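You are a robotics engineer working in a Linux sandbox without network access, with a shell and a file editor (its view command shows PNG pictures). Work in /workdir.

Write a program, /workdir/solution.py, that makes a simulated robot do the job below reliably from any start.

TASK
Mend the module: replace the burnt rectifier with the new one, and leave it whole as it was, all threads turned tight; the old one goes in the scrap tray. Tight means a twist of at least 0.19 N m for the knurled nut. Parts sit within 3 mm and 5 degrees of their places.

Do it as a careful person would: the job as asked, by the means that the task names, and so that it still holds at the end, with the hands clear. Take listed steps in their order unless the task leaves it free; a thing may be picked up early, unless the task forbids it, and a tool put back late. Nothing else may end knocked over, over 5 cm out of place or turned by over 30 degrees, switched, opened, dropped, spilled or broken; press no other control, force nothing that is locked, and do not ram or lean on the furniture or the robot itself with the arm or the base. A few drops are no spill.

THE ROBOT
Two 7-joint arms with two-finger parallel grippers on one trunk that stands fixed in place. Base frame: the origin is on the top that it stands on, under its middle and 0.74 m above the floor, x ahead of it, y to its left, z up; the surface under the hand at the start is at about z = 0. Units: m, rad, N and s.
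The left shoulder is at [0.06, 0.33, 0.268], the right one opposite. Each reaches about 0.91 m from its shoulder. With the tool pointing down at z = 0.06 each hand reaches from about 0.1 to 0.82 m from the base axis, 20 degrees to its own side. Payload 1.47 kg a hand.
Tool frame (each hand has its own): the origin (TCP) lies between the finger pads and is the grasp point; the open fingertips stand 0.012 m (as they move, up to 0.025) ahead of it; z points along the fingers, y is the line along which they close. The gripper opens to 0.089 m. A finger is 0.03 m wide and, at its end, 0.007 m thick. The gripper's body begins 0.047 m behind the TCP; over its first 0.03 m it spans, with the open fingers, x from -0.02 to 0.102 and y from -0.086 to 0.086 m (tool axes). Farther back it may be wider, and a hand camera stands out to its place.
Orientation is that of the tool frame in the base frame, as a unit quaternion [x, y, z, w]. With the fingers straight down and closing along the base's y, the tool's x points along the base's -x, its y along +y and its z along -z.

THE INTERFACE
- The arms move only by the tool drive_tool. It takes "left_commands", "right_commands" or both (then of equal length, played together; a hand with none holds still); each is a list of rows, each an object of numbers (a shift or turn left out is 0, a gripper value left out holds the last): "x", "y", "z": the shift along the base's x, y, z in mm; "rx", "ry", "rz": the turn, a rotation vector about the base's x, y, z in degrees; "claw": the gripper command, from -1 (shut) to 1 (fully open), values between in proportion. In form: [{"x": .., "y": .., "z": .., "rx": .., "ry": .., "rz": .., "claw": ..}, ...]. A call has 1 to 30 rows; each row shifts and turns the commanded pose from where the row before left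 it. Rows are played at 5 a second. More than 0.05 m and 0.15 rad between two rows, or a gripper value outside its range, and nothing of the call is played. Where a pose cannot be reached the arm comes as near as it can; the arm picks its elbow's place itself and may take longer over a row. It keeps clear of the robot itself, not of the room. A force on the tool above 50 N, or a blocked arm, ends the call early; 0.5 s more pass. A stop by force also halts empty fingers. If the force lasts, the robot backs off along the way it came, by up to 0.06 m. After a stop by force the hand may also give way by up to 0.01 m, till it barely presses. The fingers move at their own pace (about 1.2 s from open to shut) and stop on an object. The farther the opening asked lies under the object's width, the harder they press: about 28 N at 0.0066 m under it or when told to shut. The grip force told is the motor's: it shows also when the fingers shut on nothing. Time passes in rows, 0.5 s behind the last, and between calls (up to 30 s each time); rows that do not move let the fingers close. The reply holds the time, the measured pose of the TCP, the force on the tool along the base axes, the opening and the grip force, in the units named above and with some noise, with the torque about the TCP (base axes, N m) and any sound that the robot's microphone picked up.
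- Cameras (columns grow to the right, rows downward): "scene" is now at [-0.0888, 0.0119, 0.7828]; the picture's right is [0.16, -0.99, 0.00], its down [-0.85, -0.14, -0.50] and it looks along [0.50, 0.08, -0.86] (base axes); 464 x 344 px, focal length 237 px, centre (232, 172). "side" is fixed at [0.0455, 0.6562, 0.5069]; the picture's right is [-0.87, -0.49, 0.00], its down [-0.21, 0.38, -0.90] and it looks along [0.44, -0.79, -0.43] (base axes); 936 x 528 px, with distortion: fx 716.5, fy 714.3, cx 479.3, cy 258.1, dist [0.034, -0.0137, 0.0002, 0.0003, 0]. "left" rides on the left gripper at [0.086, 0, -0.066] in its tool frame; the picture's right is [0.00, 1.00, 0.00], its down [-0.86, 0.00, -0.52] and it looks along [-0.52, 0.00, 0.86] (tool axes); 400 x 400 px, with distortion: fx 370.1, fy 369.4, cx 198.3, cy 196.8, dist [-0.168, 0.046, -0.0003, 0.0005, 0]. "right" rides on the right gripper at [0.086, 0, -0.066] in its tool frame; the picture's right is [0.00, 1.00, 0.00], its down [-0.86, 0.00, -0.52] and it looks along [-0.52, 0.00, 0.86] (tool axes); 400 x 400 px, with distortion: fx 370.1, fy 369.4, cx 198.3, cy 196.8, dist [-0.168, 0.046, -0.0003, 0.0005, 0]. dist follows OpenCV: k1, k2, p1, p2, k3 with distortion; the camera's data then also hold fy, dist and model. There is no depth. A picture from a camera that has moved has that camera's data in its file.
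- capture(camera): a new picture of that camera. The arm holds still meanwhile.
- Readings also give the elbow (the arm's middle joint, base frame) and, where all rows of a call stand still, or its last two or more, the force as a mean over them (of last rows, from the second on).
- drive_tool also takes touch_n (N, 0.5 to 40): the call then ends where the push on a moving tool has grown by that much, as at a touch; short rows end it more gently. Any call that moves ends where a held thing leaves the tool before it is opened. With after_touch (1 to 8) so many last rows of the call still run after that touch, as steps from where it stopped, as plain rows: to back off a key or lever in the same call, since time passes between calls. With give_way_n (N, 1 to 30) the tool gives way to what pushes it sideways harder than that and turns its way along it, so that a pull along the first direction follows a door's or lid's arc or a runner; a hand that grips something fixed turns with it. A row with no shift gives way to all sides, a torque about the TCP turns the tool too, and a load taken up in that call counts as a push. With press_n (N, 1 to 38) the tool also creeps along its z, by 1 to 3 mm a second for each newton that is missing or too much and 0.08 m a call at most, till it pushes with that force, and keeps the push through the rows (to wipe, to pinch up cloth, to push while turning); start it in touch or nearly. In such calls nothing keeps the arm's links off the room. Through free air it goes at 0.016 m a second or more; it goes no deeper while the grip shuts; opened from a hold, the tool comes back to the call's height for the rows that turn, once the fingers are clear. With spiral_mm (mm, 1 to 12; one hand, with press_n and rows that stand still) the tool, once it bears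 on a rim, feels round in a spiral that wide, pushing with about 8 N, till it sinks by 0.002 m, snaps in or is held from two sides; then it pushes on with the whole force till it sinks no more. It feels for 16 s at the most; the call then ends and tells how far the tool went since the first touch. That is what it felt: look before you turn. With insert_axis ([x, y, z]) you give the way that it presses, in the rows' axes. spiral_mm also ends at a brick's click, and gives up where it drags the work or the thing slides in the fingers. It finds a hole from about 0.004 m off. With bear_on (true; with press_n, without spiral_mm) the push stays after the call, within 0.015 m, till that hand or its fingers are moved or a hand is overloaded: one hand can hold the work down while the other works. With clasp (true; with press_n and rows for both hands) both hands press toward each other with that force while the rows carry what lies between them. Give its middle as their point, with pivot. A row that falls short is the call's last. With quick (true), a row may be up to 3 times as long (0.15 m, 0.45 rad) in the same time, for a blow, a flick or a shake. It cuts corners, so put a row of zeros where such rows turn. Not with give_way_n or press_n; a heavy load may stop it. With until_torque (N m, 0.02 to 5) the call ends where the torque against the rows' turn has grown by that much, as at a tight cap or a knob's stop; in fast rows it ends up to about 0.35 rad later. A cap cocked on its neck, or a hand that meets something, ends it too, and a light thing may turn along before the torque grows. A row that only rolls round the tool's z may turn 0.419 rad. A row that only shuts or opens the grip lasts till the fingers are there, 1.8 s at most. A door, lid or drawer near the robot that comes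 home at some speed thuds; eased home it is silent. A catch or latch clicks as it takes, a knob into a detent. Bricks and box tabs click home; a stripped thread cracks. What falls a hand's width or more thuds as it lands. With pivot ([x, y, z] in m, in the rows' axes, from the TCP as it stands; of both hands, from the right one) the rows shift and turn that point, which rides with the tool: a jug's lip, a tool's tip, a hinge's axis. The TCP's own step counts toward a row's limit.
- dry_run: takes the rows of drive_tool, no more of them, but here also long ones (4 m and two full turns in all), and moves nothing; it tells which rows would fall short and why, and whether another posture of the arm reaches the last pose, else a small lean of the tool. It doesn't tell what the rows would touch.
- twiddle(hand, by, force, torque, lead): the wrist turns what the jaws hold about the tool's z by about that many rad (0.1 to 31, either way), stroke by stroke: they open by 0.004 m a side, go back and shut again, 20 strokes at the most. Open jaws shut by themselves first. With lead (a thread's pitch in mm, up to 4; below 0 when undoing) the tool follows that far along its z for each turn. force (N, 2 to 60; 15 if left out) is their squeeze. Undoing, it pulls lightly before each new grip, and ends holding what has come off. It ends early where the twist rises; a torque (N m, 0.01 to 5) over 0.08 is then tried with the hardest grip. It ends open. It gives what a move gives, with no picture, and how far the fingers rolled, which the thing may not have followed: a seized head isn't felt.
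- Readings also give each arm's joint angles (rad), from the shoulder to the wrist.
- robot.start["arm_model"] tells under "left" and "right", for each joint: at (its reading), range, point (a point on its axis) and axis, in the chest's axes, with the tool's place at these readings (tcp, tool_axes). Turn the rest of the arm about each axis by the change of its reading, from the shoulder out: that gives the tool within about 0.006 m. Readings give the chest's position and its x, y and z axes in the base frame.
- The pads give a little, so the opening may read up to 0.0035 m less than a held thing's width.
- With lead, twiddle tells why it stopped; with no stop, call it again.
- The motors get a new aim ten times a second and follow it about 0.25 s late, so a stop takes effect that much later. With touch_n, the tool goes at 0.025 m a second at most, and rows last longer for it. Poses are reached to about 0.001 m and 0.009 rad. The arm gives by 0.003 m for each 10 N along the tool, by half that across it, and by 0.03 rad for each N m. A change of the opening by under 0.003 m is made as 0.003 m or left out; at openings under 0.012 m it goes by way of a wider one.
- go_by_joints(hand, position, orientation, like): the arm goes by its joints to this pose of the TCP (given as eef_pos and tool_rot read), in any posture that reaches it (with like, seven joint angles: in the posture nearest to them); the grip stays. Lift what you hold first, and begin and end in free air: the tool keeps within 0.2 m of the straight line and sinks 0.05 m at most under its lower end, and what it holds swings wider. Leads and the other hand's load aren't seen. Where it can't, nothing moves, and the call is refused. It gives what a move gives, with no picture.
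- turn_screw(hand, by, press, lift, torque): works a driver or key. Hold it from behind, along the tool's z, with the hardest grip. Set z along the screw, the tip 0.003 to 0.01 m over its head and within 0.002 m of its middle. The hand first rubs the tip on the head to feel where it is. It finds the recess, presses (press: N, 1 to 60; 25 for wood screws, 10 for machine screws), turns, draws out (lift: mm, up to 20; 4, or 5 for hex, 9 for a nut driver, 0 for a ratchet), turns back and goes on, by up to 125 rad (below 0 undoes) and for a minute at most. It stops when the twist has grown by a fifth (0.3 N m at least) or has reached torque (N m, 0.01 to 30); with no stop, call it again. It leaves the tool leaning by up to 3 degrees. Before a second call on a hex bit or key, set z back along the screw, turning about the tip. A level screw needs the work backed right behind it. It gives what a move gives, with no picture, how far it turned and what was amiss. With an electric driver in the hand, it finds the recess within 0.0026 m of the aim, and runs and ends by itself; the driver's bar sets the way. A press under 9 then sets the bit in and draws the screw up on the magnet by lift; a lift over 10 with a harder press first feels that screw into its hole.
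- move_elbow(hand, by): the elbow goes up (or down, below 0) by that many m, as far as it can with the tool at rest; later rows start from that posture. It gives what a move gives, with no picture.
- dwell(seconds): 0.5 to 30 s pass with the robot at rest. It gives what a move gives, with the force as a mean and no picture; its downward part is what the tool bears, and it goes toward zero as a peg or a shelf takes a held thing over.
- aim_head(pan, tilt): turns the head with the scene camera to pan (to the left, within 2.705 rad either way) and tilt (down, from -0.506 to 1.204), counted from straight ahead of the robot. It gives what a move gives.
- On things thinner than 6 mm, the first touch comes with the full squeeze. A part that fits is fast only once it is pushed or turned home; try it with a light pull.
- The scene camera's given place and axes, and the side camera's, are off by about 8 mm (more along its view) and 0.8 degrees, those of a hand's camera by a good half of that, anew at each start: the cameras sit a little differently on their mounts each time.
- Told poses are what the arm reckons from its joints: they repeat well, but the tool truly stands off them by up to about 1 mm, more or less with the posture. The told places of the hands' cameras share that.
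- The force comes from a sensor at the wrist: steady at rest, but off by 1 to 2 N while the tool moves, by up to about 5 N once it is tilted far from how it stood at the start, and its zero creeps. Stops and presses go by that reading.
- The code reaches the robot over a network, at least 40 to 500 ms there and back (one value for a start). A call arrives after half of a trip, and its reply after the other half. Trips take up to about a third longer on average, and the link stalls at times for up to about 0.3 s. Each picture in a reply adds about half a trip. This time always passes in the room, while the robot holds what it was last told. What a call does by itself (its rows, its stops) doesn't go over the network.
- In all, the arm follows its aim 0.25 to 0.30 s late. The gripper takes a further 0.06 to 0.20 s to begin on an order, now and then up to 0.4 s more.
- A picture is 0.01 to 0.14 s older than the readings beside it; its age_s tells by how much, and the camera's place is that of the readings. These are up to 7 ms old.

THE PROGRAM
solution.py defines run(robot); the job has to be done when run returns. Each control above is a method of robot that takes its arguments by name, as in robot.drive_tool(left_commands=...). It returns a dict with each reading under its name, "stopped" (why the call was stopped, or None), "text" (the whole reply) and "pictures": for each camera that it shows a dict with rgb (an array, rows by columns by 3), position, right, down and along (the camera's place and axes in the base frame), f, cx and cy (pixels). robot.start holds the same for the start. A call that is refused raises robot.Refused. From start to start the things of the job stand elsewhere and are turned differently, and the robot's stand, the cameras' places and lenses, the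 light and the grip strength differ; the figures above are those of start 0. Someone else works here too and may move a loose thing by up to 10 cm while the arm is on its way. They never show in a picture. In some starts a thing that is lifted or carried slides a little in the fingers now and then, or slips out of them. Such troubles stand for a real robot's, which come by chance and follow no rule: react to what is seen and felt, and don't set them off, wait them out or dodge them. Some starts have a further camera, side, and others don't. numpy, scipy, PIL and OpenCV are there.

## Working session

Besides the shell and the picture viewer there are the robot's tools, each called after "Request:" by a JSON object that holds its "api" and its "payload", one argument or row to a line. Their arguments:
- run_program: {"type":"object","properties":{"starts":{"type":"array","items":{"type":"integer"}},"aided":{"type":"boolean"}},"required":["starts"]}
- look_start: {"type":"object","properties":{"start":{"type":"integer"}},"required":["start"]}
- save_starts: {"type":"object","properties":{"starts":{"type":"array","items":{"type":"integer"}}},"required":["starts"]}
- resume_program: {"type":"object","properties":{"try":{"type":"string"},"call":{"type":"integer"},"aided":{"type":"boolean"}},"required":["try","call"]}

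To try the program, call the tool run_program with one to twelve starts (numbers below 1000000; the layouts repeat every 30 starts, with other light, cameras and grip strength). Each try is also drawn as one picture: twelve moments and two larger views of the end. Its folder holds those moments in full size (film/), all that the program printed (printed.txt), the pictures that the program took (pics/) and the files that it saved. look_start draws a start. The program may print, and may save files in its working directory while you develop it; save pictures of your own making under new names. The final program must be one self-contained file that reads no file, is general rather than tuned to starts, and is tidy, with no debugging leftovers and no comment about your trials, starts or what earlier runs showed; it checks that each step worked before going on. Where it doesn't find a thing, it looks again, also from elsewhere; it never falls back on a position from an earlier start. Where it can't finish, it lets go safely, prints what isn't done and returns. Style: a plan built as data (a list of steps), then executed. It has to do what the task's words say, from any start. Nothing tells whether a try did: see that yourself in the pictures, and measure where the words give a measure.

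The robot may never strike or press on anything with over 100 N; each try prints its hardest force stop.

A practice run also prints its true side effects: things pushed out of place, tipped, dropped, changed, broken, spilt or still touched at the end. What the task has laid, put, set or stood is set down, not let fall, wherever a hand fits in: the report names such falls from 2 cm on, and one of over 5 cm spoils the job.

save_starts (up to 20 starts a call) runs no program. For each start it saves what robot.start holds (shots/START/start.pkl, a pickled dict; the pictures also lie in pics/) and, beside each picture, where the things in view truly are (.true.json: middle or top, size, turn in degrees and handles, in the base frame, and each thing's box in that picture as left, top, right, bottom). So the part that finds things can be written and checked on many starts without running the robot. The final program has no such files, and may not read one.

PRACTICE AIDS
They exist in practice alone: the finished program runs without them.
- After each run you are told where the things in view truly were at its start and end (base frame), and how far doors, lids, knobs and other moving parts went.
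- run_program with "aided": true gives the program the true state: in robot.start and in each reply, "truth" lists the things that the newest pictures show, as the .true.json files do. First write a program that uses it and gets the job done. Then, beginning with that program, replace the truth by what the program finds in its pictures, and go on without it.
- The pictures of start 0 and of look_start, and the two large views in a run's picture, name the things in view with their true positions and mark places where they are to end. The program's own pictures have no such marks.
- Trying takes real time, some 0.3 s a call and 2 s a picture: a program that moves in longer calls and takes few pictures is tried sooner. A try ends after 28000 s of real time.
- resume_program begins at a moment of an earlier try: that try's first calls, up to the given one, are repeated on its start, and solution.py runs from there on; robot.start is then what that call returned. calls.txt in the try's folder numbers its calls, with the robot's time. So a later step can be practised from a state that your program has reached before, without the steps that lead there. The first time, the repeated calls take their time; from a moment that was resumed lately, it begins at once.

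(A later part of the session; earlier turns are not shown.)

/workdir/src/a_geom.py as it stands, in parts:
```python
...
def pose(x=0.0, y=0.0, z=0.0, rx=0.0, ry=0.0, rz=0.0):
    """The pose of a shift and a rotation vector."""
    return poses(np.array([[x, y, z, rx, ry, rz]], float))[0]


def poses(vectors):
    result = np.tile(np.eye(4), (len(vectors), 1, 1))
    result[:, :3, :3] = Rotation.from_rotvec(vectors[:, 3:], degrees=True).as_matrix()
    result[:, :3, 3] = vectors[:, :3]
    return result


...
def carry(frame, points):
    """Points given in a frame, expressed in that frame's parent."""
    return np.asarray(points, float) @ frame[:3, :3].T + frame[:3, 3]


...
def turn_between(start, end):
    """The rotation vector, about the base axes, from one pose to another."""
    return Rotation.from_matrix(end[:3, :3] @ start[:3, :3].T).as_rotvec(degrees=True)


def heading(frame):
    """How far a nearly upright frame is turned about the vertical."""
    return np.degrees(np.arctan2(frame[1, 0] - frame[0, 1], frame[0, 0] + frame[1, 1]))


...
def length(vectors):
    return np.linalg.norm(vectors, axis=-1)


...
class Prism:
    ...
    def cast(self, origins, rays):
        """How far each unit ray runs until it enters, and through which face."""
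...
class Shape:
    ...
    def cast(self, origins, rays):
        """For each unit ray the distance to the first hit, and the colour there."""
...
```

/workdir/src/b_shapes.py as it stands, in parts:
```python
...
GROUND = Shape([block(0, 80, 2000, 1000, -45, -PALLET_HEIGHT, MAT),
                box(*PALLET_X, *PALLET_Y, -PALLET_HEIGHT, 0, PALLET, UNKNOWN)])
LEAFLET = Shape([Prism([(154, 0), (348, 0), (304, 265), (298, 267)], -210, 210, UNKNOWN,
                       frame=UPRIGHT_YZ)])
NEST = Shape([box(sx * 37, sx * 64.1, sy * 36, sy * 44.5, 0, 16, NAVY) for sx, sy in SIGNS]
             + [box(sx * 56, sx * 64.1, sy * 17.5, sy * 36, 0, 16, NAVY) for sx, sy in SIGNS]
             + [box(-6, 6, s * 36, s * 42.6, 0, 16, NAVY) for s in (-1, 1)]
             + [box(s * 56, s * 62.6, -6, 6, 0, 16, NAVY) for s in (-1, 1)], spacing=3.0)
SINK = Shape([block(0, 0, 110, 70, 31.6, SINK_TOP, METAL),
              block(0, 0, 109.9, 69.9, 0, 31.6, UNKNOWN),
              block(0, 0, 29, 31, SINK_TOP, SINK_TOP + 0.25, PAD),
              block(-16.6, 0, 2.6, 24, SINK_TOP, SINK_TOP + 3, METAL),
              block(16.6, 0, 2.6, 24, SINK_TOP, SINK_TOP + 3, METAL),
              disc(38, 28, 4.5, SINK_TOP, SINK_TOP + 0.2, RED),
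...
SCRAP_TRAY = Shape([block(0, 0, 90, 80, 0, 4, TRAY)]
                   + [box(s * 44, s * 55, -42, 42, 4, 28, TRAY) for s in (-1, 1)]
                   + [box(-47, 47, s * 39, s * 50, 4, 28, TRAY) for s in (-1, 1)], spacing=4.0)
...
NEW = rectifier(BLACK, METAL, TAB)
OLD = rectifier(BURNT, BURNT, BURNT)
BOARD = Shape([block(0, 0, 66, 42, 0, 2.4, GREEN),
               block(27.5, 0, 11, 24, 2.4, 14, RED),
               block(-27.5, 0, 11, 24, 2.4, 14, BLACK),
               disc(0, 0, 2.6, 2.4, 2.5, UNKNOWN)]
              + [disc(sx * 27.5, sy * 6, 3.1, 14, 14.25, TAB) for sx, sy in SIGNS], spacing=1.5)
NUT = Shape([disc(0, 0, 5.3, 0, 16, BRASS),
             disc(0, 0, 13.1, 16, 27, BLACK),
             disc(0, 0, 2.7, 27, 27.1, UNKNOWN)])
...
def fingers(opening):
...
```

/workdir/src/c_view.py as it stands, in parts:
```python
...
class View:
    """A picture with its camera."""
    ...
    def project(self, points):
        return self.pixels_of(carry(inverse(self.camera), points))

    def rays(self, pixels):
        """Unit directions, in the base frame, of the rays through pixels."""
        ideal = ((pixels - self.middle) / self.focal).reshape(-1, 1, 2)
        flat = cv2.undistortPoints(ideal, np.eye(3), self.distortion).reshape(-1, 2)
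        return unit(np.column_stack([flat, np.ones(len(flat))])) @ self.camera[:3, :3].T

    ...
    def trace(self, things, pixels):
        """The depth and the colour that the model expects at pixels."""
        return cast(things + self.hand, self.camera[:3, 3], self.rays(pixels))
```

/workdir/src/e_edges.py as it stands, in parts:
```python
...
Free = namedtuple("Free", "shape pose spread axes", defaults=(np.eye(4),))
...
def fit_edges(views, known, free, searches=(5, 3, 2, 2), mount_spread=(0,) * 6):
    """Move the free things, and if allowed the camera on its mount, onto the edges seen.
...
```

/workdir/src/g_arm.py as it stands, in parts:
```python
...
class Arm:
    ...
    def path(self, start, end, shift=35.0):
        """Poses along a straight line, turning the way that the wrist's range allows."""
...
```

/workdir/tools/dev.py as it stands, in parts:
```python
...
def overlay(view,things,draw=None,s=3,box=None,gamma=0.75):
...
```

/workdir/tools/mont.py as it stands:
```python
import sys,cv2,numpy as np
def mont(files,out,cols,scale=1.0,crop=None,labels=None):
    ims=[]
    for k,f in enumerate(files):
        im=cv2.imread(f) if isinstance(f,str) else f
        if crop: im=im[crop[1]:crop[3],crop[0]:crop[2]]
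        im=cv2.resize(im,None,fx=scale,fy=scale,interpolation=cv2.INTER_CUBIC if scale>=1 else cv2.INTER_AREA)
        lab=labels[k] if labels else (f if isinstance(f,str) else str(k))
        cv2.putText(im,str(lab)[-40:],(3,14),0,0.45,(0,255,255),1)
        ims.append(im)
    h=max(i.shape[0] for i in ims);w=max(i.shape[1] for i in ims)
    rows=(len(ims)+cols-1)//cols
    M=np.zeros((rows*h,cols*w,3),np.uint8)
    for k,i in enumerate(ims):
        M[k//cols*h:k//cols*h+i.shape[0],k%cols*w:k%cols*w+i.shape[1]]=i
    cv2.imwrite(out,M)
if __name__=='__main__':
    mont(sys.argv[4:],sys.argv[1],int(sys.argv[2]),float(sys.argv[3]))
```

View /workdir/view/a.png

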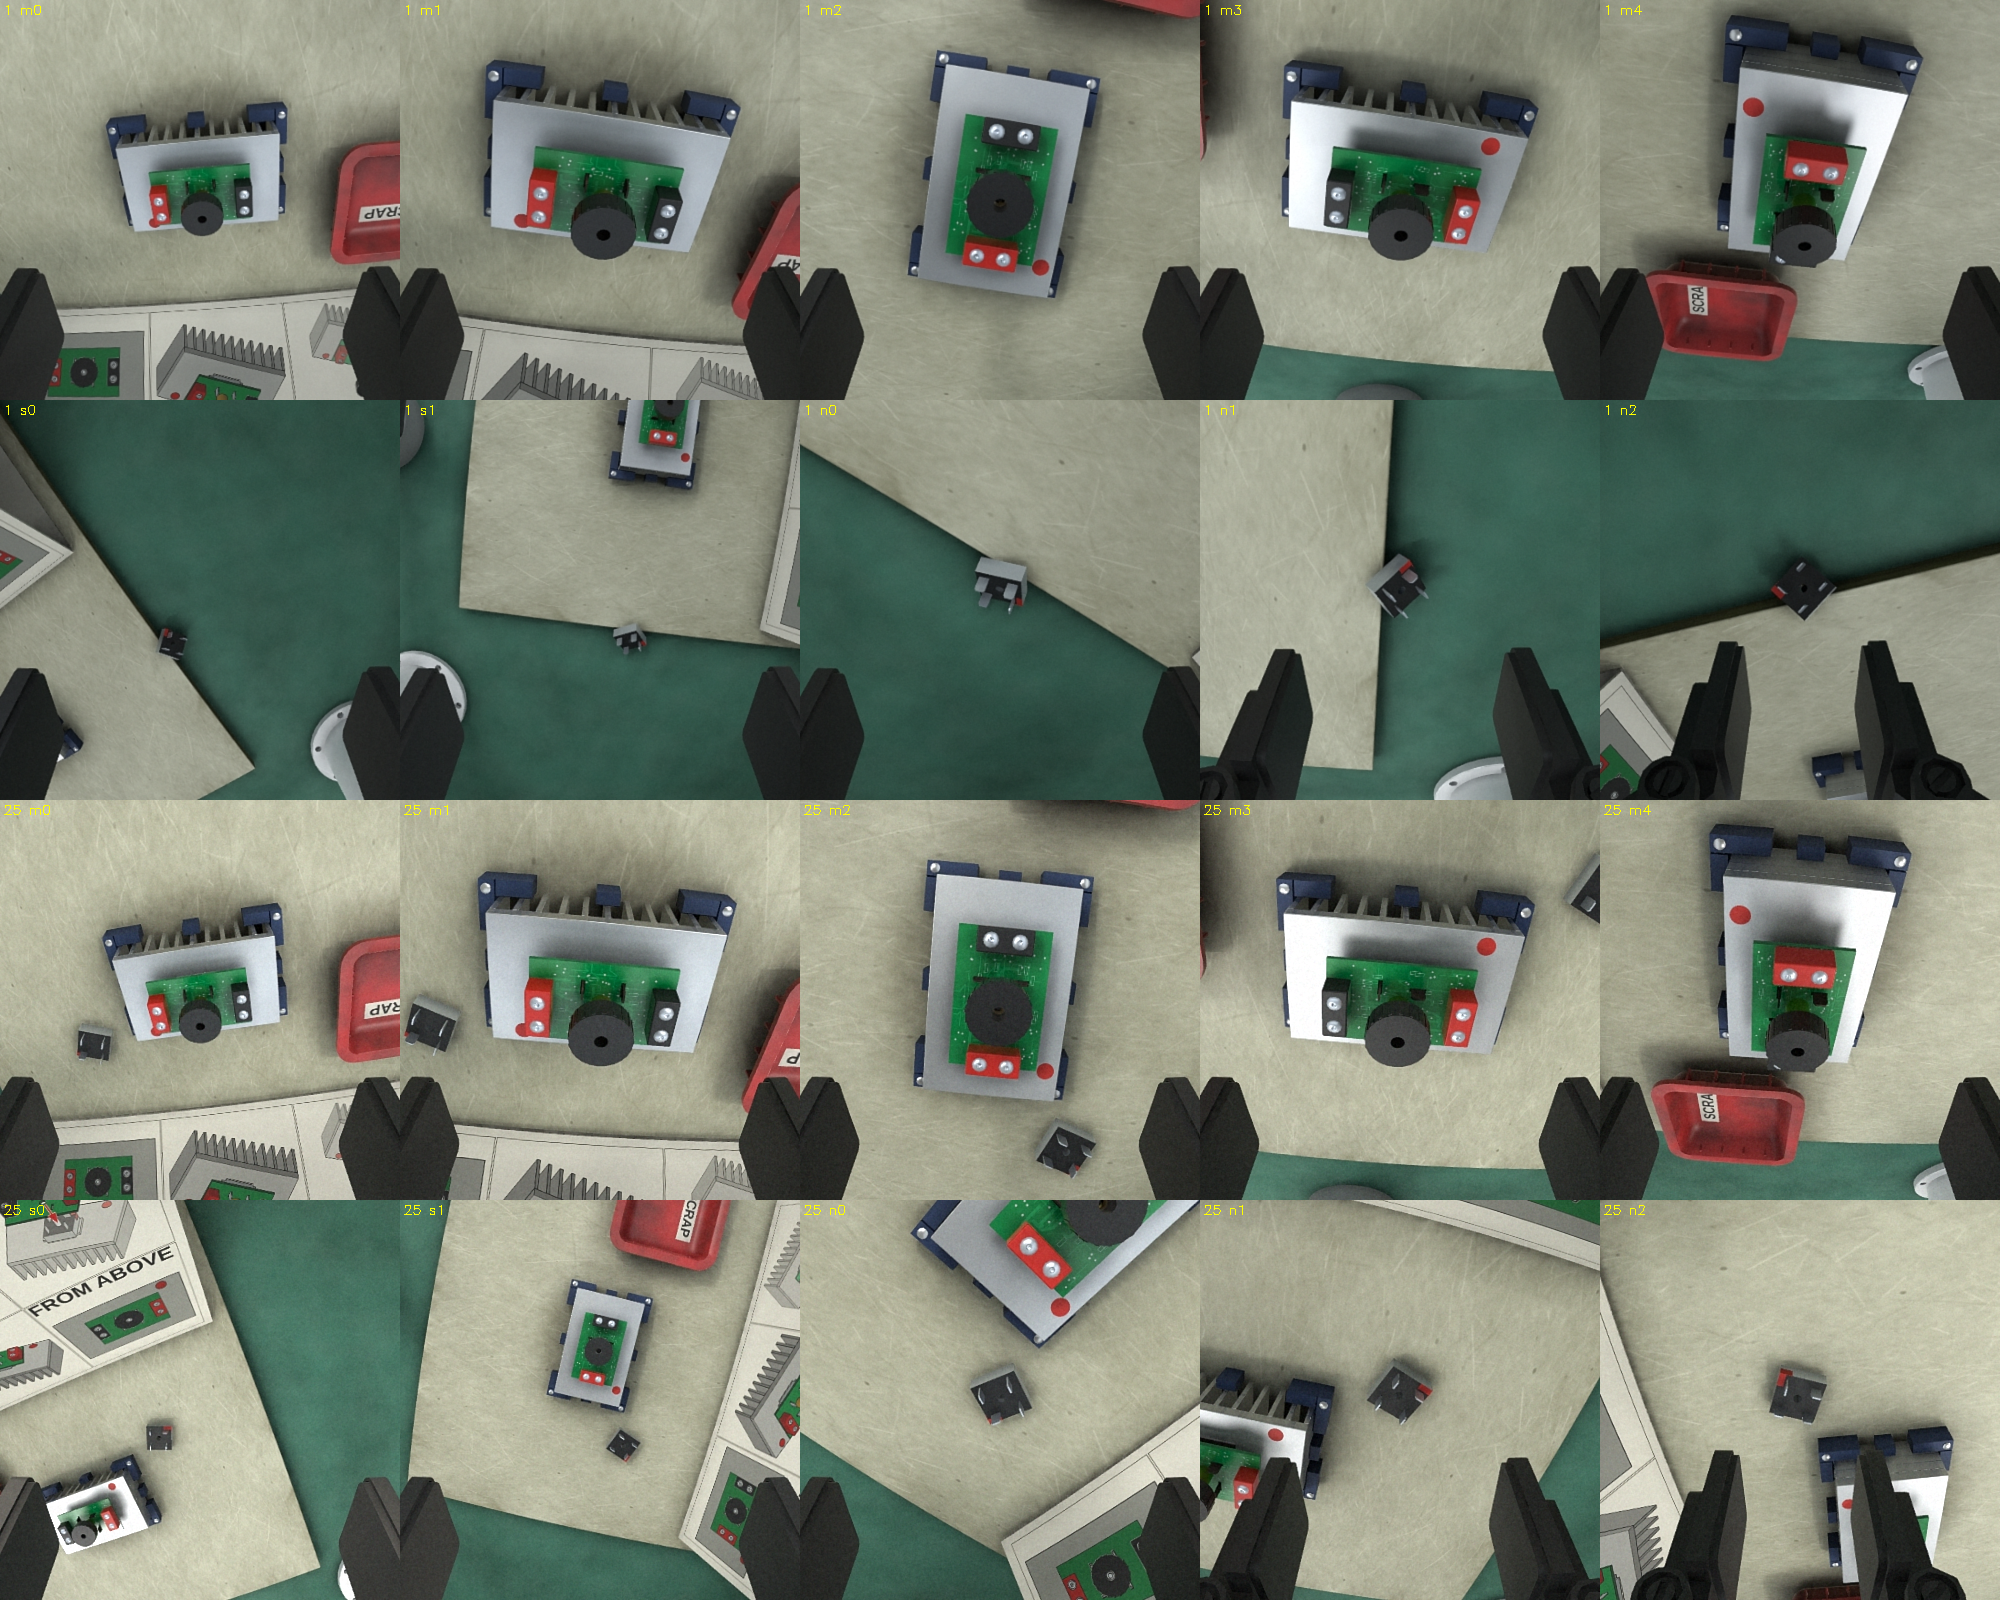

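```bash
cd /workdir && cat > tools/t4.py <<'E'
# calibrate all collected starts from truth, to get labelled pixels
exec(open('/workdir/tools/dev.py').read())
from scipy.optimize import least_squares
View.likelihood_at=lambda s,c,p: np.zeros(p.shape[:-1])
out={}
for f in sorted(glob.glob('runs/009_start*/data.pkl')+glob.glob('runs/010_start*/data.pkl')):
    d=pickle.load(open(f,'rb')); T=d['truth']; n=f.split('start')[1].split('/')[0]
    c=1000*np.array(T['heat sink']['centre']); S=pose(c[0],c[1],15,rz=T['heat sink']['yaw'])
    views=[]
    for v in d['views']:
        w=View(v['pic']); w.hand=[(fingers(v['opening']),v['tool'])]; views.append(w)
    # red-dot based first guess of the mount
    obs=[]
    for w in views[:5]:
        red=(w.rgb[...,0]>1.9*w.rgb[...,1])&(w.rgb[...,0]>70)
        green=(w.rgb[...,1]>1.35*w.rgb[...,0])&(w.rgb[...,1]>1.25*w.rgb[...,2])
        k,l,st,ce=cv2.connectedComponentsWithStats(red.astype(np.uint8))
        p=w.project(carry(S,[[27.5,0,61]]))[0]
        i=min([i for i in range(1,k) if st[i,4]>150],key=lambda i:length(ce[i]-p)); obs.append(ce[i])
    def res(x):
        r=[]
        for w,o in zip(views,obs):
            w.camera=w.told@pose(*x); r+=list(w.project(carry(S,[[27.5,0,60]]))[0]-o)
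        return np.r_[np.array(r)/3,x/[4,4,6,.5,.5,.5]]
    x=least_squares(res,np.zeros(6)).x
    corr=pose(*x)
    for w in views: w.camera=w.told@corr
    sp=(1,1,.3,0,0,1)
    free=[Free(SINK,S,sp),Free(NEST,S,sp),Free(BOARD,S@pose(z=49),(1,1,.3,0,0,3)),Free(NUT,S@pose(z=51.4),(1,1,.3,0,0,0))]
    known=[(GROUND,S),(LEAFLET,S),(SCRAP_TRAY,S@pose(-165,40)),(OLD,S@pose(z=38))]
    for se in ((10,8,6,4),(5,3,2,2)):
        fit=fit_edges(views[:5],known,free,se,(4,4,6,.6,.6,.6))
        corr=corr@fit.correction
        for w in views: w.camera=w.told@corr
        free=[f_._replace(pose=p) for f_,p in zip(free,fit.poses)]
    print(n,np.round(corr[:3,3],1),np.round(turn_between(np.eye(4),corr),2),np.round(fit.support,2),np.round(fit.poses[0][:3,3]-S[:3,3],1),round(heading(fit.poses[0])-heading(S),1))
    out[n]=dict(file=f,corr=corr,poses=fit.poses,S=S)
pickle.dump(out,open('view/calib.pkl','wb'))
E
python3 tools/t4.py
```

```text
1 [-0.9  0.9  4.6] [-0.31 -0.3   0.36] [0.88 0.69 0.9  0.87] [ 0.6  0.5 -0.1] 0.1
25 [ 0.4 -1.4  5.5] [-0.13 -0.24  0.15] [0.9  0.72 0.92 0.89] [ 1.4 -0.1 -0.1] -0.1
15 [-0.5 -0.   4.1] [-0.26 -0.39  0.13] [0.85 0.62 0.86 0.84] [-0.2 -0.7  0. ] 0.0
20 [  2.1  -0.9 -12.7] [-0.16  0.15  0.09] [0.85 0.66 0.87 0.83] [-0.3  0.7 -0. ] -0.2
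26 [-0.2  1.1  8.5] [0.39 0.09 0.21] [0.85 0.61 0.83 0.74] [ 0.1 -0.2  0. ] -0.0
28 [-2.2 -0.9 -4.7] [-0.15 -0.56  0.12] [0.68 0.64 0.84 0.84] [-0.6  0.4 -0. ] 0.1
33 [ 1.7 -1.6  1.9] [-0.04  0.26 -0.5 ] [0.88 0.68 0.88 0.87] [ 1.  -0.3 -0.1] -0.1
4 [ 1.7 -5.4 -3. ] [-0.5  -0.13  0.25] [0.86 0.65 0.87 0.84] [ 0.7  0.1 -0.1] -0.1
43 [ 0.8 -1.3 -4. ] [-0.64 -0.82  0.06] [0.85 0.68 0.89 0.87] [-0.7  0.5  0. ] 0.0
47 [-3.  -4.7 -7.3] [ 0.11 -0.17 -0.48] [0.9 0.7 0.9 0.9] [-0.5  0.4 -0.1] 0.0
49 [-0.  -4.1 -4.1] [-0.4   0.53 -0.11] [0.87 0.69 0.89 0.88] [ 0.3  0.1 -0.1] 0.0
62 [ 2.1 -1.8  3.1] [-0.07  0.16  0.49] [0.86 0.66 0.86 0.8 ] [-0.1 -0.4 -0. ] 0.0
7 [-4.7 -1.8 -7.1] [-0.08 -0.25  0.06] [0.88 0.71 0.9  0.87] [-1.4  1.3 -0. ] -0.0
78 [1.2 1.3 3.9] [ 0.06  0.59 -0.16] [0.88 0.68 0.89 0.85] [-0.9 -0.5 -0.1] -0.1
```

```bash
cd /workdir && cat >> tools/dev.py <<'E'
def dataset(n):
    C=pickle.load(open('/workdir/view/calib.pkl','rb'))[str(n)]; d=pickle.load(open('/workdir/'+C['file'],'rb'))
    views={}
    for v in d['views']:
        w=View(v['pic']); w.hand=[(fingers(v['opening']),v['tool'])]; w.camera=w.told@C['corr']; w.tool=v['tool']; views[v['tag']]=w
    S=C['poses'][1]
    things=[(GROUND,S),(LEAFLET,S),(SCRAP_TRAY,S@pose(-165,40)),(OLD,C['poses'][0]@pose(z=38))]+list(zip((SINK,NEST,BOARD,NUT),C['poses']))
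    return d,views,things,S
E
cat > tools/t3.py <<'E'
exec(open('/workdir/tools/dev.py').read())
d,V,things,S=dataset(25)
ims=[overlay(V[t],things+V[t].hand,s=2) for t in ('m0','m4','s1','s0','n1','n2')]
mont(ims,'view/a.png',3,0.8)
E
python3 tools/t3.py
```

```text
(no output)
```

View /workdir/view/a.png

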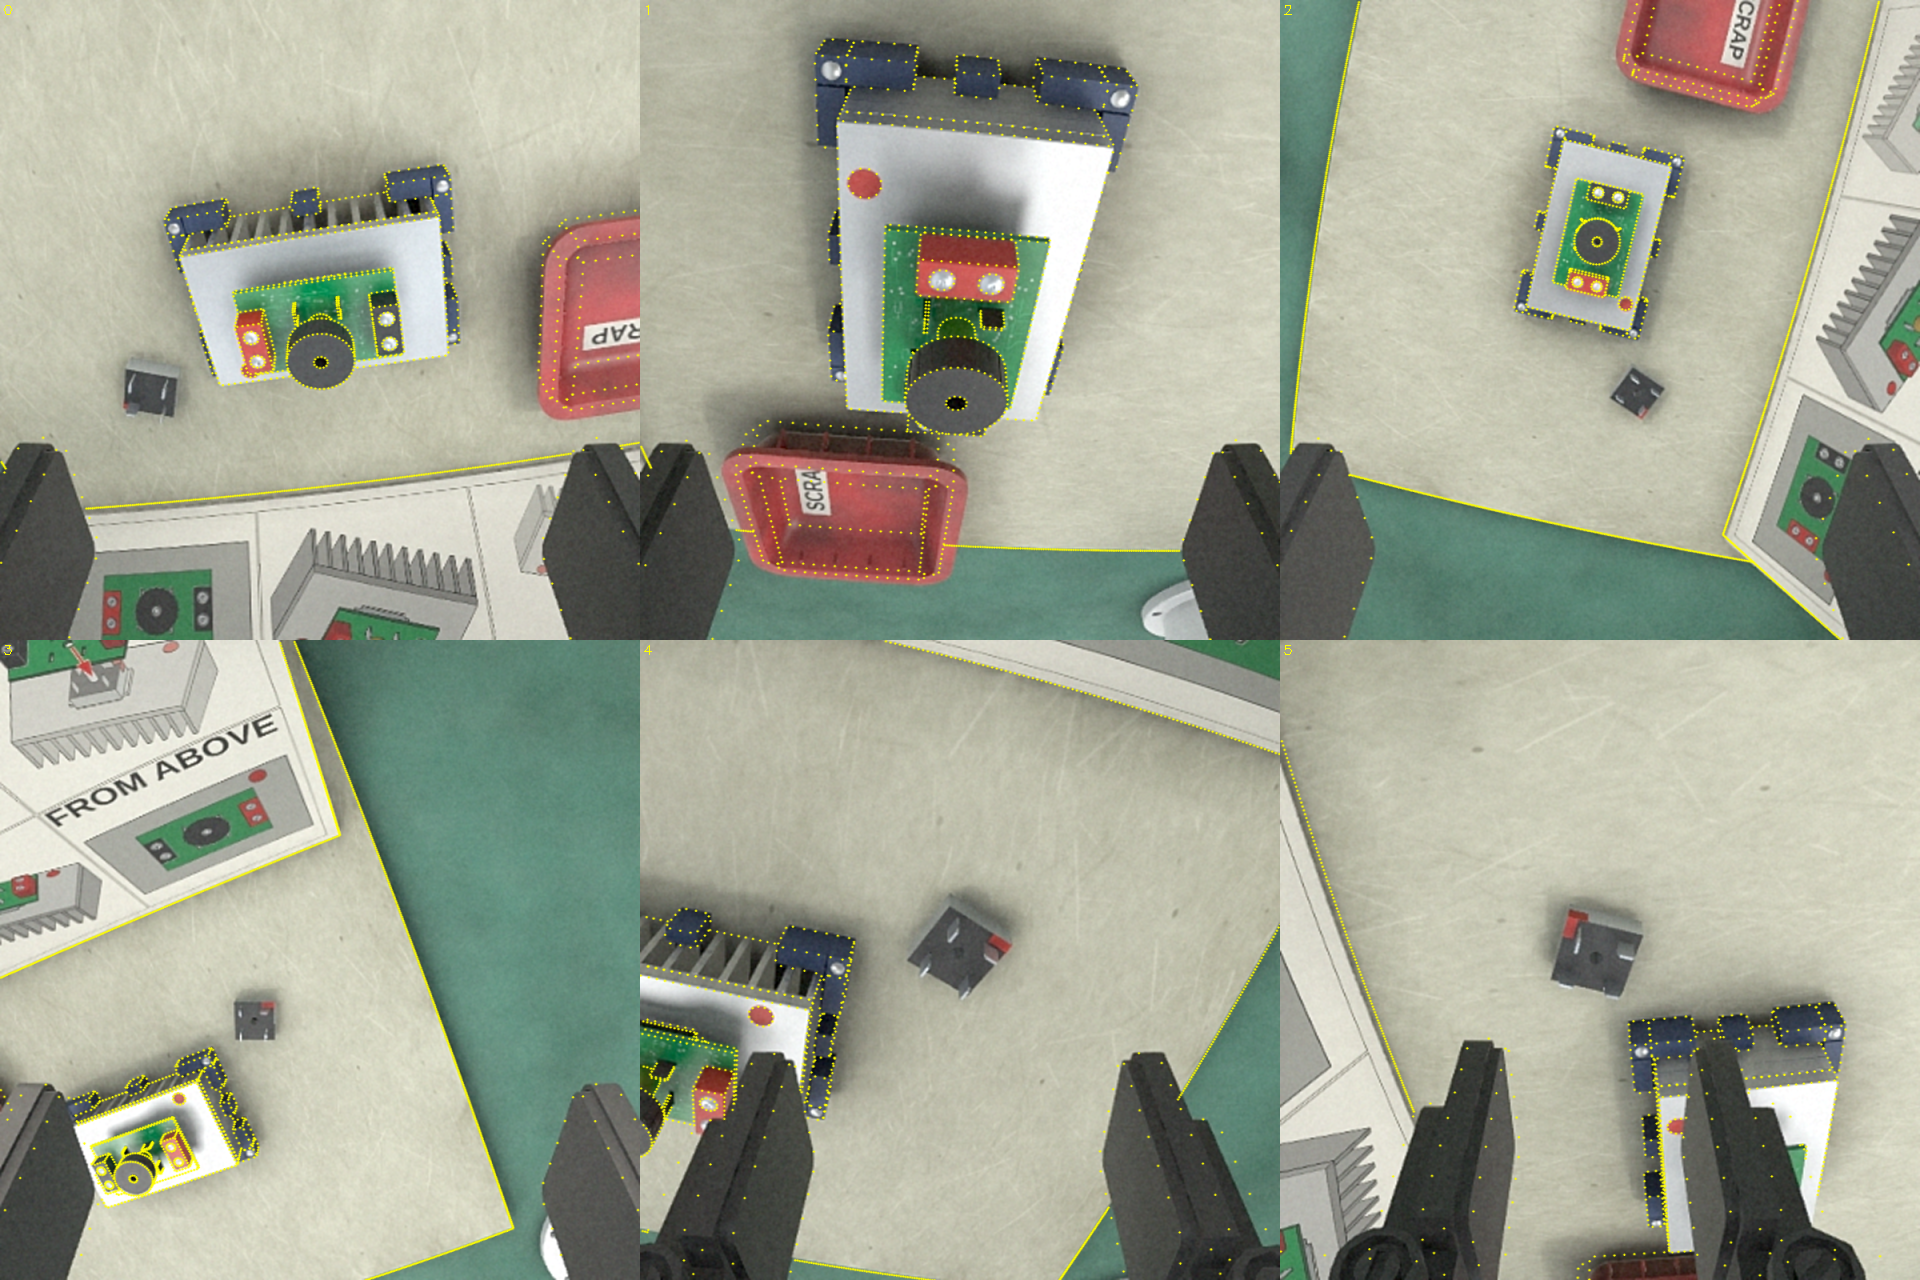

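```bash
cd /workdir && cat > tools/t5.py <<'E'
exec(open('/workdir/tools/dev.py').read())
View.likelihood_at=lambda s,c,p: np.zeros(p.shape[:-1])
names='PALLET MAT METAL TAB BLACK BURNT RED GREEN BRASS NAVY PAD TRAY FINGER UNKNOWN'.split()
C=pickle.load(open('view/calib.pkl','rb'))
rows=[]; news={}
def gather(n,tag,w,things,owners):
    px=np.stack(np.meshgrid(np.arange(400.),np.arange(400.)),-1).reshape(-1,2)
    dep,col=w.trace(things,px); col=col.reshape(400,400).astype(np.uint8); dep=dep.reshape(400,400)
    k=np.ones((3,3),np.uint8); same=(cv2.erode(col,k)==cv2.dilate(col,k))
    own=np.full(160000,-1)
    for i,t in owners:
        d,_=cast([t],w.camera[:3,3],w.rays(px)); own[np.abs(d-dep.ravel())<1e-6]=i
    own=own.reshape(400,400)
    ref=np.median(w.rgb[(col==PALLET)],axis=0) if (col==PALLET).sum()>3000 else None
    if ref is None: return
    print(n,tag,ref,end=' | ') if tag in('m0','s0','n0') else None
    sm=cv2.GaussianBlur(w.rgb,(0,0),0.7)
    for c in range(13):
      for o in np.unique(own[(col==c)&same]):
        m=(col==c)&same&(own==o); x=sm[m]; 
        x=x[np.random.permutation(len(x))[:300]]
        rows.append((n,tag,c,o,x,ref))
for n in C:
    d,V,things,S=dataset(n); t=d['truth']['new rectifier']
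    if t['tilt']==0:
        P=pose(*(1000*np.array(t['centre'])-[0,0,10.5]),rz=t['yaw'])
        fit=fit_edges([V[k] for k in('n0','n1','n2')],things,[Free(NEW,P,(2,2,1,0,0,2))])
        P=fit.poses[0]; news[n]=P; things.append((NEW,P))
    for tag in('m0','m2','m3','m4','s0','n0','n1','n2'):
        gather(n,tag,V[tag],things,[(0,things[-1])] if t['tilt']==0 else [])
    print()
pickle.dump((rows,news),open('view/colrows.pkl','wb'))
E
python3 tools/t5.py 2>&1 | tail -20
```

```text
/workdir/tools/t5.py:12: RuntimeWarning: invalid value encountered in subtract
  d,_=cast([t],w.camera[:3,3],w.rays(px)); own[np.abs(d-dep.ravel())<1e-6]=i
1 m0 [158. 160. 141.] | 1 s0 [152. 154. 137.] | 1 n0 [149. 151. 133.] | 
25 m0 [182. 182. 158.] | 25 s0 [196. 196. 171.] | 25 n0 [176. 176. 152.] | 
15 m0 [157. 157. 139.] | 15 s0 [155. 155. 137.] | 15 n0 [141. 141. 124.] | 
20 m0 [132. 131. 113.] | 20 s0 [122. 120. 104.] | 20 n0 [134. 133. 114.] | 
26 m0 [128. 124. 106.] | 26 s0 [121. 117. 101.] | 26 n0 [142. 137. 117.] | 
28 m0 [154. 156. 142.] | 28 s0 [140. 143. 131.] | 28 n0 [138. 140. 126.] | 
33 m0 [158. 155. 132.] | 33 s0 [154. 151. 129.] | 33 n0 [158. 155. 132.] | 
4 m0 [139. 136. 120.] | 4 s0 [142. 139. 123.] | 4 n0 [119. 116. 102.] | 
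43 m0 [136. 138. 119.] | 43 s0 [137. 138. 119.] | 43 n0 [153. 155. 135.] | 
47 m0 [151. 149. 127.] | 47 s0 [169. 167. 142.] | 47 n0 [162. 160. 136.] | 
49 m0 [154. 154. 134.] | 49 s0 [168. 167. 146.] | 49 n0 [148. 147. 128.] | 
62 m0 [106. 107.  92.] | 62 s0 [115. 116. 101.] | 62 n0 [90. 90. 77.] | 
7 m0 [148. 157. 141.] | 7 s0 [153. 162. 147.] | 7 n0 [150. 159. 143.] | 
78 m0 [111. 108.  95.] | 78 s0 [127. 123. 110.] | 78 n0 [119. 116. 103.] | 
```

```bash
cd /workdir && cat > tools/t6.py <<'E'
import pickle,numpy as np,cv2
names='PALLET MAT METAL TAB BLACK BURNT RED GREEN BRASS NAVY PAD TRAY FINGER UNKNOWN'.split()
rows,_=pickle.load(open('view/colrows.pkl','rb'))
G={}
for n,tag,c,o,x,ref in rows:
    l=np.log(x/ref+0.08)-np.log(1.08)
    G.setdefault((c,o),[]).append(np.c_[l.mean(1),l[:,0]-l[:,1],l[:,2]-(l[:,0]+l[:,1])/2])
ims=[]
for k in sorted(G):
    X=np.vstack(G[k]); q=np.percentile(X,[2,16,50,84,98],axis=0)
    print(f'{names[k[0]]:7s}{k[1]:3d} {len(X):6d} L',np.round(q[:,0],2),'a',np.round(q[:,1],2),'b',np.round(q[:,2],2))
    im=np.zeros((300,450,3),np.uint8)
    for j,(u,v,ur,vr) in enumerate(((1,0,(-1.3,1.7),(-2.6,.8)),(2,0,(-1.5,1.5),(-2.6,.8)))):
        H,_,_=np.histogram2d(X[:,v],X[:,u],bins=(300,225),range=(vr,ur)); im[:,225*j:225*j+225]=np.clip(np.log1p(H[::-1])*80,0,255)[...,None]
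        im[:,225*j+int(-ur[0]/3*225),2]=120
    im[int(.8/3.4*300),:,2]=120
    cv2.putText(im,names[k[0]]+str(k[1]),(3,290),0,.5,(0,255,255)); ims.append(im)
import sys; sys.path.insert(0,'tools'); from mont import mont
mont(ims,'view/a.png',4)
E
python3 tools/t6.py
```

```text
PALLET  -1  33600 L [-0.59 -0.15  0.    0.08  0.19] a [-0.01 -0.01 -0.    0.01  0.02] b [-0.03 -0.01  0.    0.01  0.03]
MAT     -1  25396 L [-1.28 -0.77 -0.6  -0.42 -0.08] a [-0.46 -0.43 -0.39 -0.34 -0.02] b [0.08 0.16 0.18 0.2  0.22]
METAL   -1  29794 L [-0.76 -0.33  0.04  0.28  0.52] a [-0.07 -0.04 -0.03 -0.02  0.  ] b [0.07 0.13 0.16 0.17 0.19]
METAL    0  14233 L [-1.05 -0.66 -0.42 -0.27 -0.18] a [-0.27 -0.05 -0.04 -0.02  0.58] b [-0.28  0.07  0.1   0.13  0.22]
TAB     -1  16898 L [-0.11  0.06  0.2   0.34  0.5 ] a [-0.07 -0.06 -0.04  0.    0.1 ] b [0.12 0.17 0.2  0.22 0.23]
TAB      0   9042 L [-1.18 -0.93 -0.66 -0.35 -0.03] a [-0.11 -0.07 -0.05 -0.01  0.23] b [0.01 0.13 0.17 0.2  0.23]
BLACK   -1  26372 L [-1.73 -1.38 -0.98 -0.75 -0.5 ] a [-0.42 -0.09 -0.03 -0.01  0.1 ] b [-0.08  0.05  0.13  0.15  0.18]
BLACK    0  24425 L [-1.33 -1.18 -1.06 -0.91 -0.67] a [-0.06 -0.04 -0.02 -0.01  0.02] b [0.08 0.11 0.13 0.15 0.17]
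BURNT   -1   6621 L [-2.34 -1.98 -1.69 -1.42 -1.18] a [-0.45 -0.22 -0.04  0.04  0.09] b [-0.21 -0.14 -0.07 -0.02  0.05]
RED     -1  26120 L [-1.32 -1.09 -0.69 -0.5  -0.3 ] a [0.33 0.66 0.94 1.09 1.22] b [-0.77 -0.6  -0.46 -0.32 -0.16]
RED      0   1800 L [-1.02 -0.84 -0.72 -0.59 -0.37] a [0.6  0.78 0.92 1.04 1.11] b [-0.52 -0.47 -0.4  -0.31 -0.21]
GREEN   -1  27412 L [-1.46 -1.14 -0.83 -0.54 -0.05] a [-1.85 -1.18 -0.83 -0.43 -0.14] b [-0.08  0.06  0.1   0.19  0.44]
BRASS   -1   3764 L [-1.87 -1.74 -1.61 -1.46 -1.25] a [-0.83 -0.7  -0.58 -0.42 -0.22] b [-0.93 -0.84 -0.75 -0.62 -0.41]
NAVY    -1  30504 L [-1.7  -1.3  -1.04 -0.76  0.09] a [-0.22 -0.18 -0.14 -0.09 -0.02] b [0.15 0.32 0.44 0.51 0.57]
TRAY    -1  21458 L [-1.55 -1.05 -0.6  -0.37  0.09] a [0.01 0.26 0.64 0.82 0.99] b [-0.39 -0.31 -0.22 -0.1   0.08]
FINGER  -1  33600 L [-1.73 -1.39 -1.18 -1.   -0.11] a [-0.15 -0.05 -0.02  0.    0.04] b [-0.    0.04  0.07  0.1   0.15]
```

View /workdir/view/a.png

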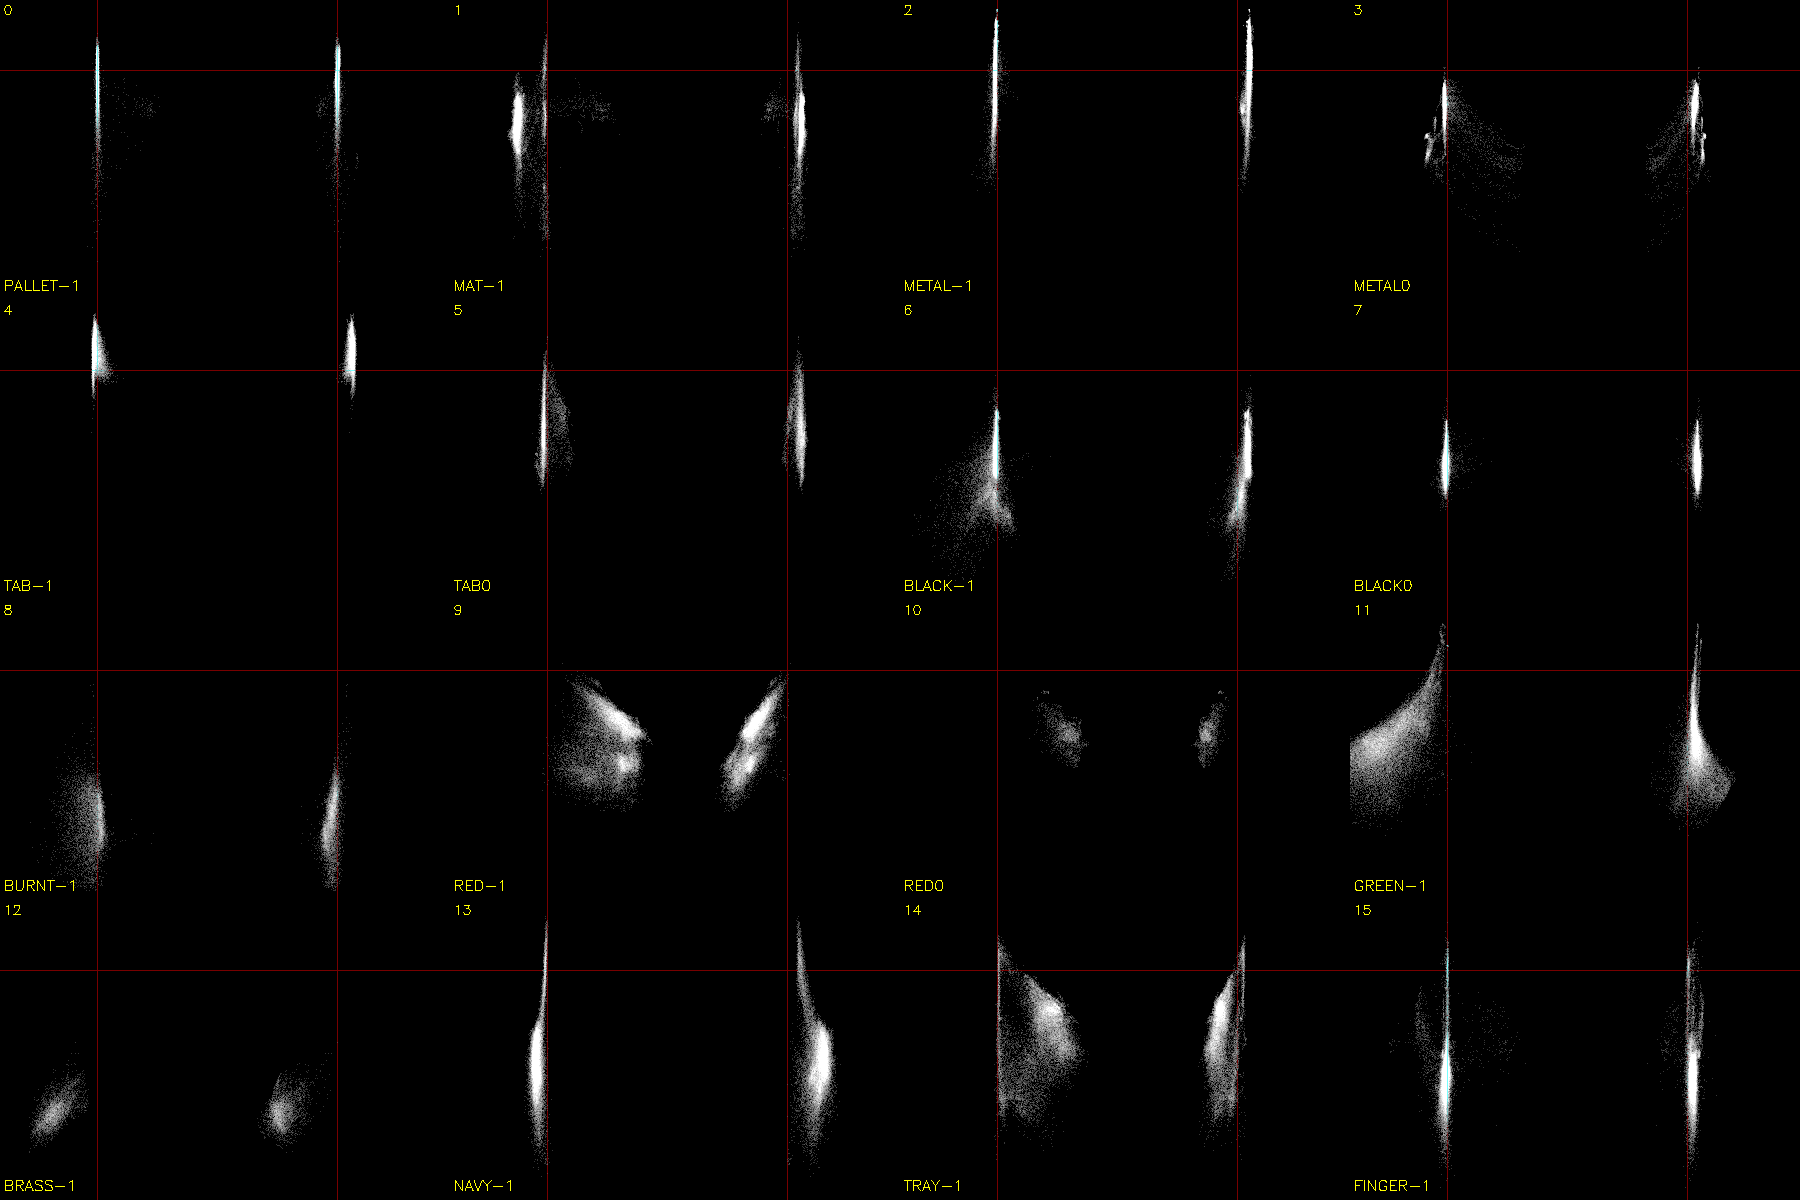

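```bash
cd /workdir && ls runs/006_start0/*.pkl runs/007_start0/*.pkl | xargs -n1 basename | tr '\n' ' ' && cat > tools/t3.py <<'E'
exec(open('/workdir/tools/dev.py').read())
fs=['runs/006_start0/x_%s.pkl'%t for t in 'burnt0 burnt2 bare1'.split()]+sorted(glob.glob('runs/006_start0/x_nut*.pkl'))[:3]+['runs/007_start0/x_%s.pkl'%t for t in 'new1 new3 n_grip n_over'.split()]+sorted(glob.glob('runs/007_start0/x_k_*.pkl'))[:2]
ims=[]
for f in fs:
    d=pickle.load(open(f,'rb')); 
    if not ims: print(type(d),d.keys() if hasattr(d,'keys') else len(d))
    p=d if 'rgb' in d else d['pic'] if 'pic' in d else None
    ims.append(np.ascontiguousarray(p['rgb'][:,:,::-1]))
mont(ims,'view/a.png',4,1.2,labels=fs)
E
python3 tools/t3.py
```

```text
x_b_at.pkl x_b_down.pkl x_b_grip.pkl x_b_left.pkl x_b_park.pkl x_b_up.pkl x_bare0.pkl x_bare1.pkl x_bare2.pkl x_bare3.pkl x_bare4.pkl x_board0.pkl x_board1.pkl x_board2.pkl x_board3.pkl x_board4.pkl x_burnt0.pkl x_burnt1.pkl x_burnt2.pkl x_burnt3.pkl x_burnt4.pkl x_nut_down.pkl x_nut_left.pkl x_nut_off.pkl x_nut_park.pkl x_nut_side.pkl x_nut_up.pkl x_r_at.pkl x_r_down.pkl x_r_grip.pkl x_r_left.pkl x_r_park.pkl x_r_up.pkl x_b_at.pkl x_b_grip.pkl x_b_in.pkl x_b_left.pkl x_b_over.pkl x_b_over2.pkl x_end.pkl x_k_at.pkl x_k_grip.pkl x_k_in.pkl x_k_over.pkl x_k_over2.pkl x_n_at.pkl x_n_grip.pkl x_n_in.pkl x_n_left.pkl x_n_over.pkl x_n_over2.pkl x_new0.pkl x_new1.pkl x_new2.pkl x_new3.pkl x_new4.pkl x_tw0.pkl x_tw1.pkl x_tw2.pkl x_tw3.pkl <class 'dict'> dict_keys(['stopped', 'text', 'taken', 'truth', 'pictures'])Traceback (most recent call last):
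  File "/workdir/tools/t3.py", line 8, in <module>
    ims.append(np.ascontiguousarray(p['rgb'][:,:,::-1]))
                                    ~^^^^^^^
TypeError: 'NoneType' object is not subscriptable
```

```bash
cd /workdir && cat > tools/t3.py <<'E'
exec(open('/workdir/tools/dev.py').read())
fs=['runs/006_start0/x_%s.pkl'%t for t in 'burnt0 burnt2 bare1 nut_up nut_left r_left'.split()]+['runs/007_start0/x_%s.pkl'%t for t in 'new1 new3 n_grip n_over2 b_over2 k_over2'.split()]
ims=[]
for f in fs:
    p=pickle.load(open(f,'rb'))['pictures']['right']
    ims.append(np.ascontiguousarray(p['rgb'][:,:,::-1]))
mont(ims,'view/a.png',4,1.2,labels=fs)
E
python3 tools/t3.py
```

```text
(no output)
```

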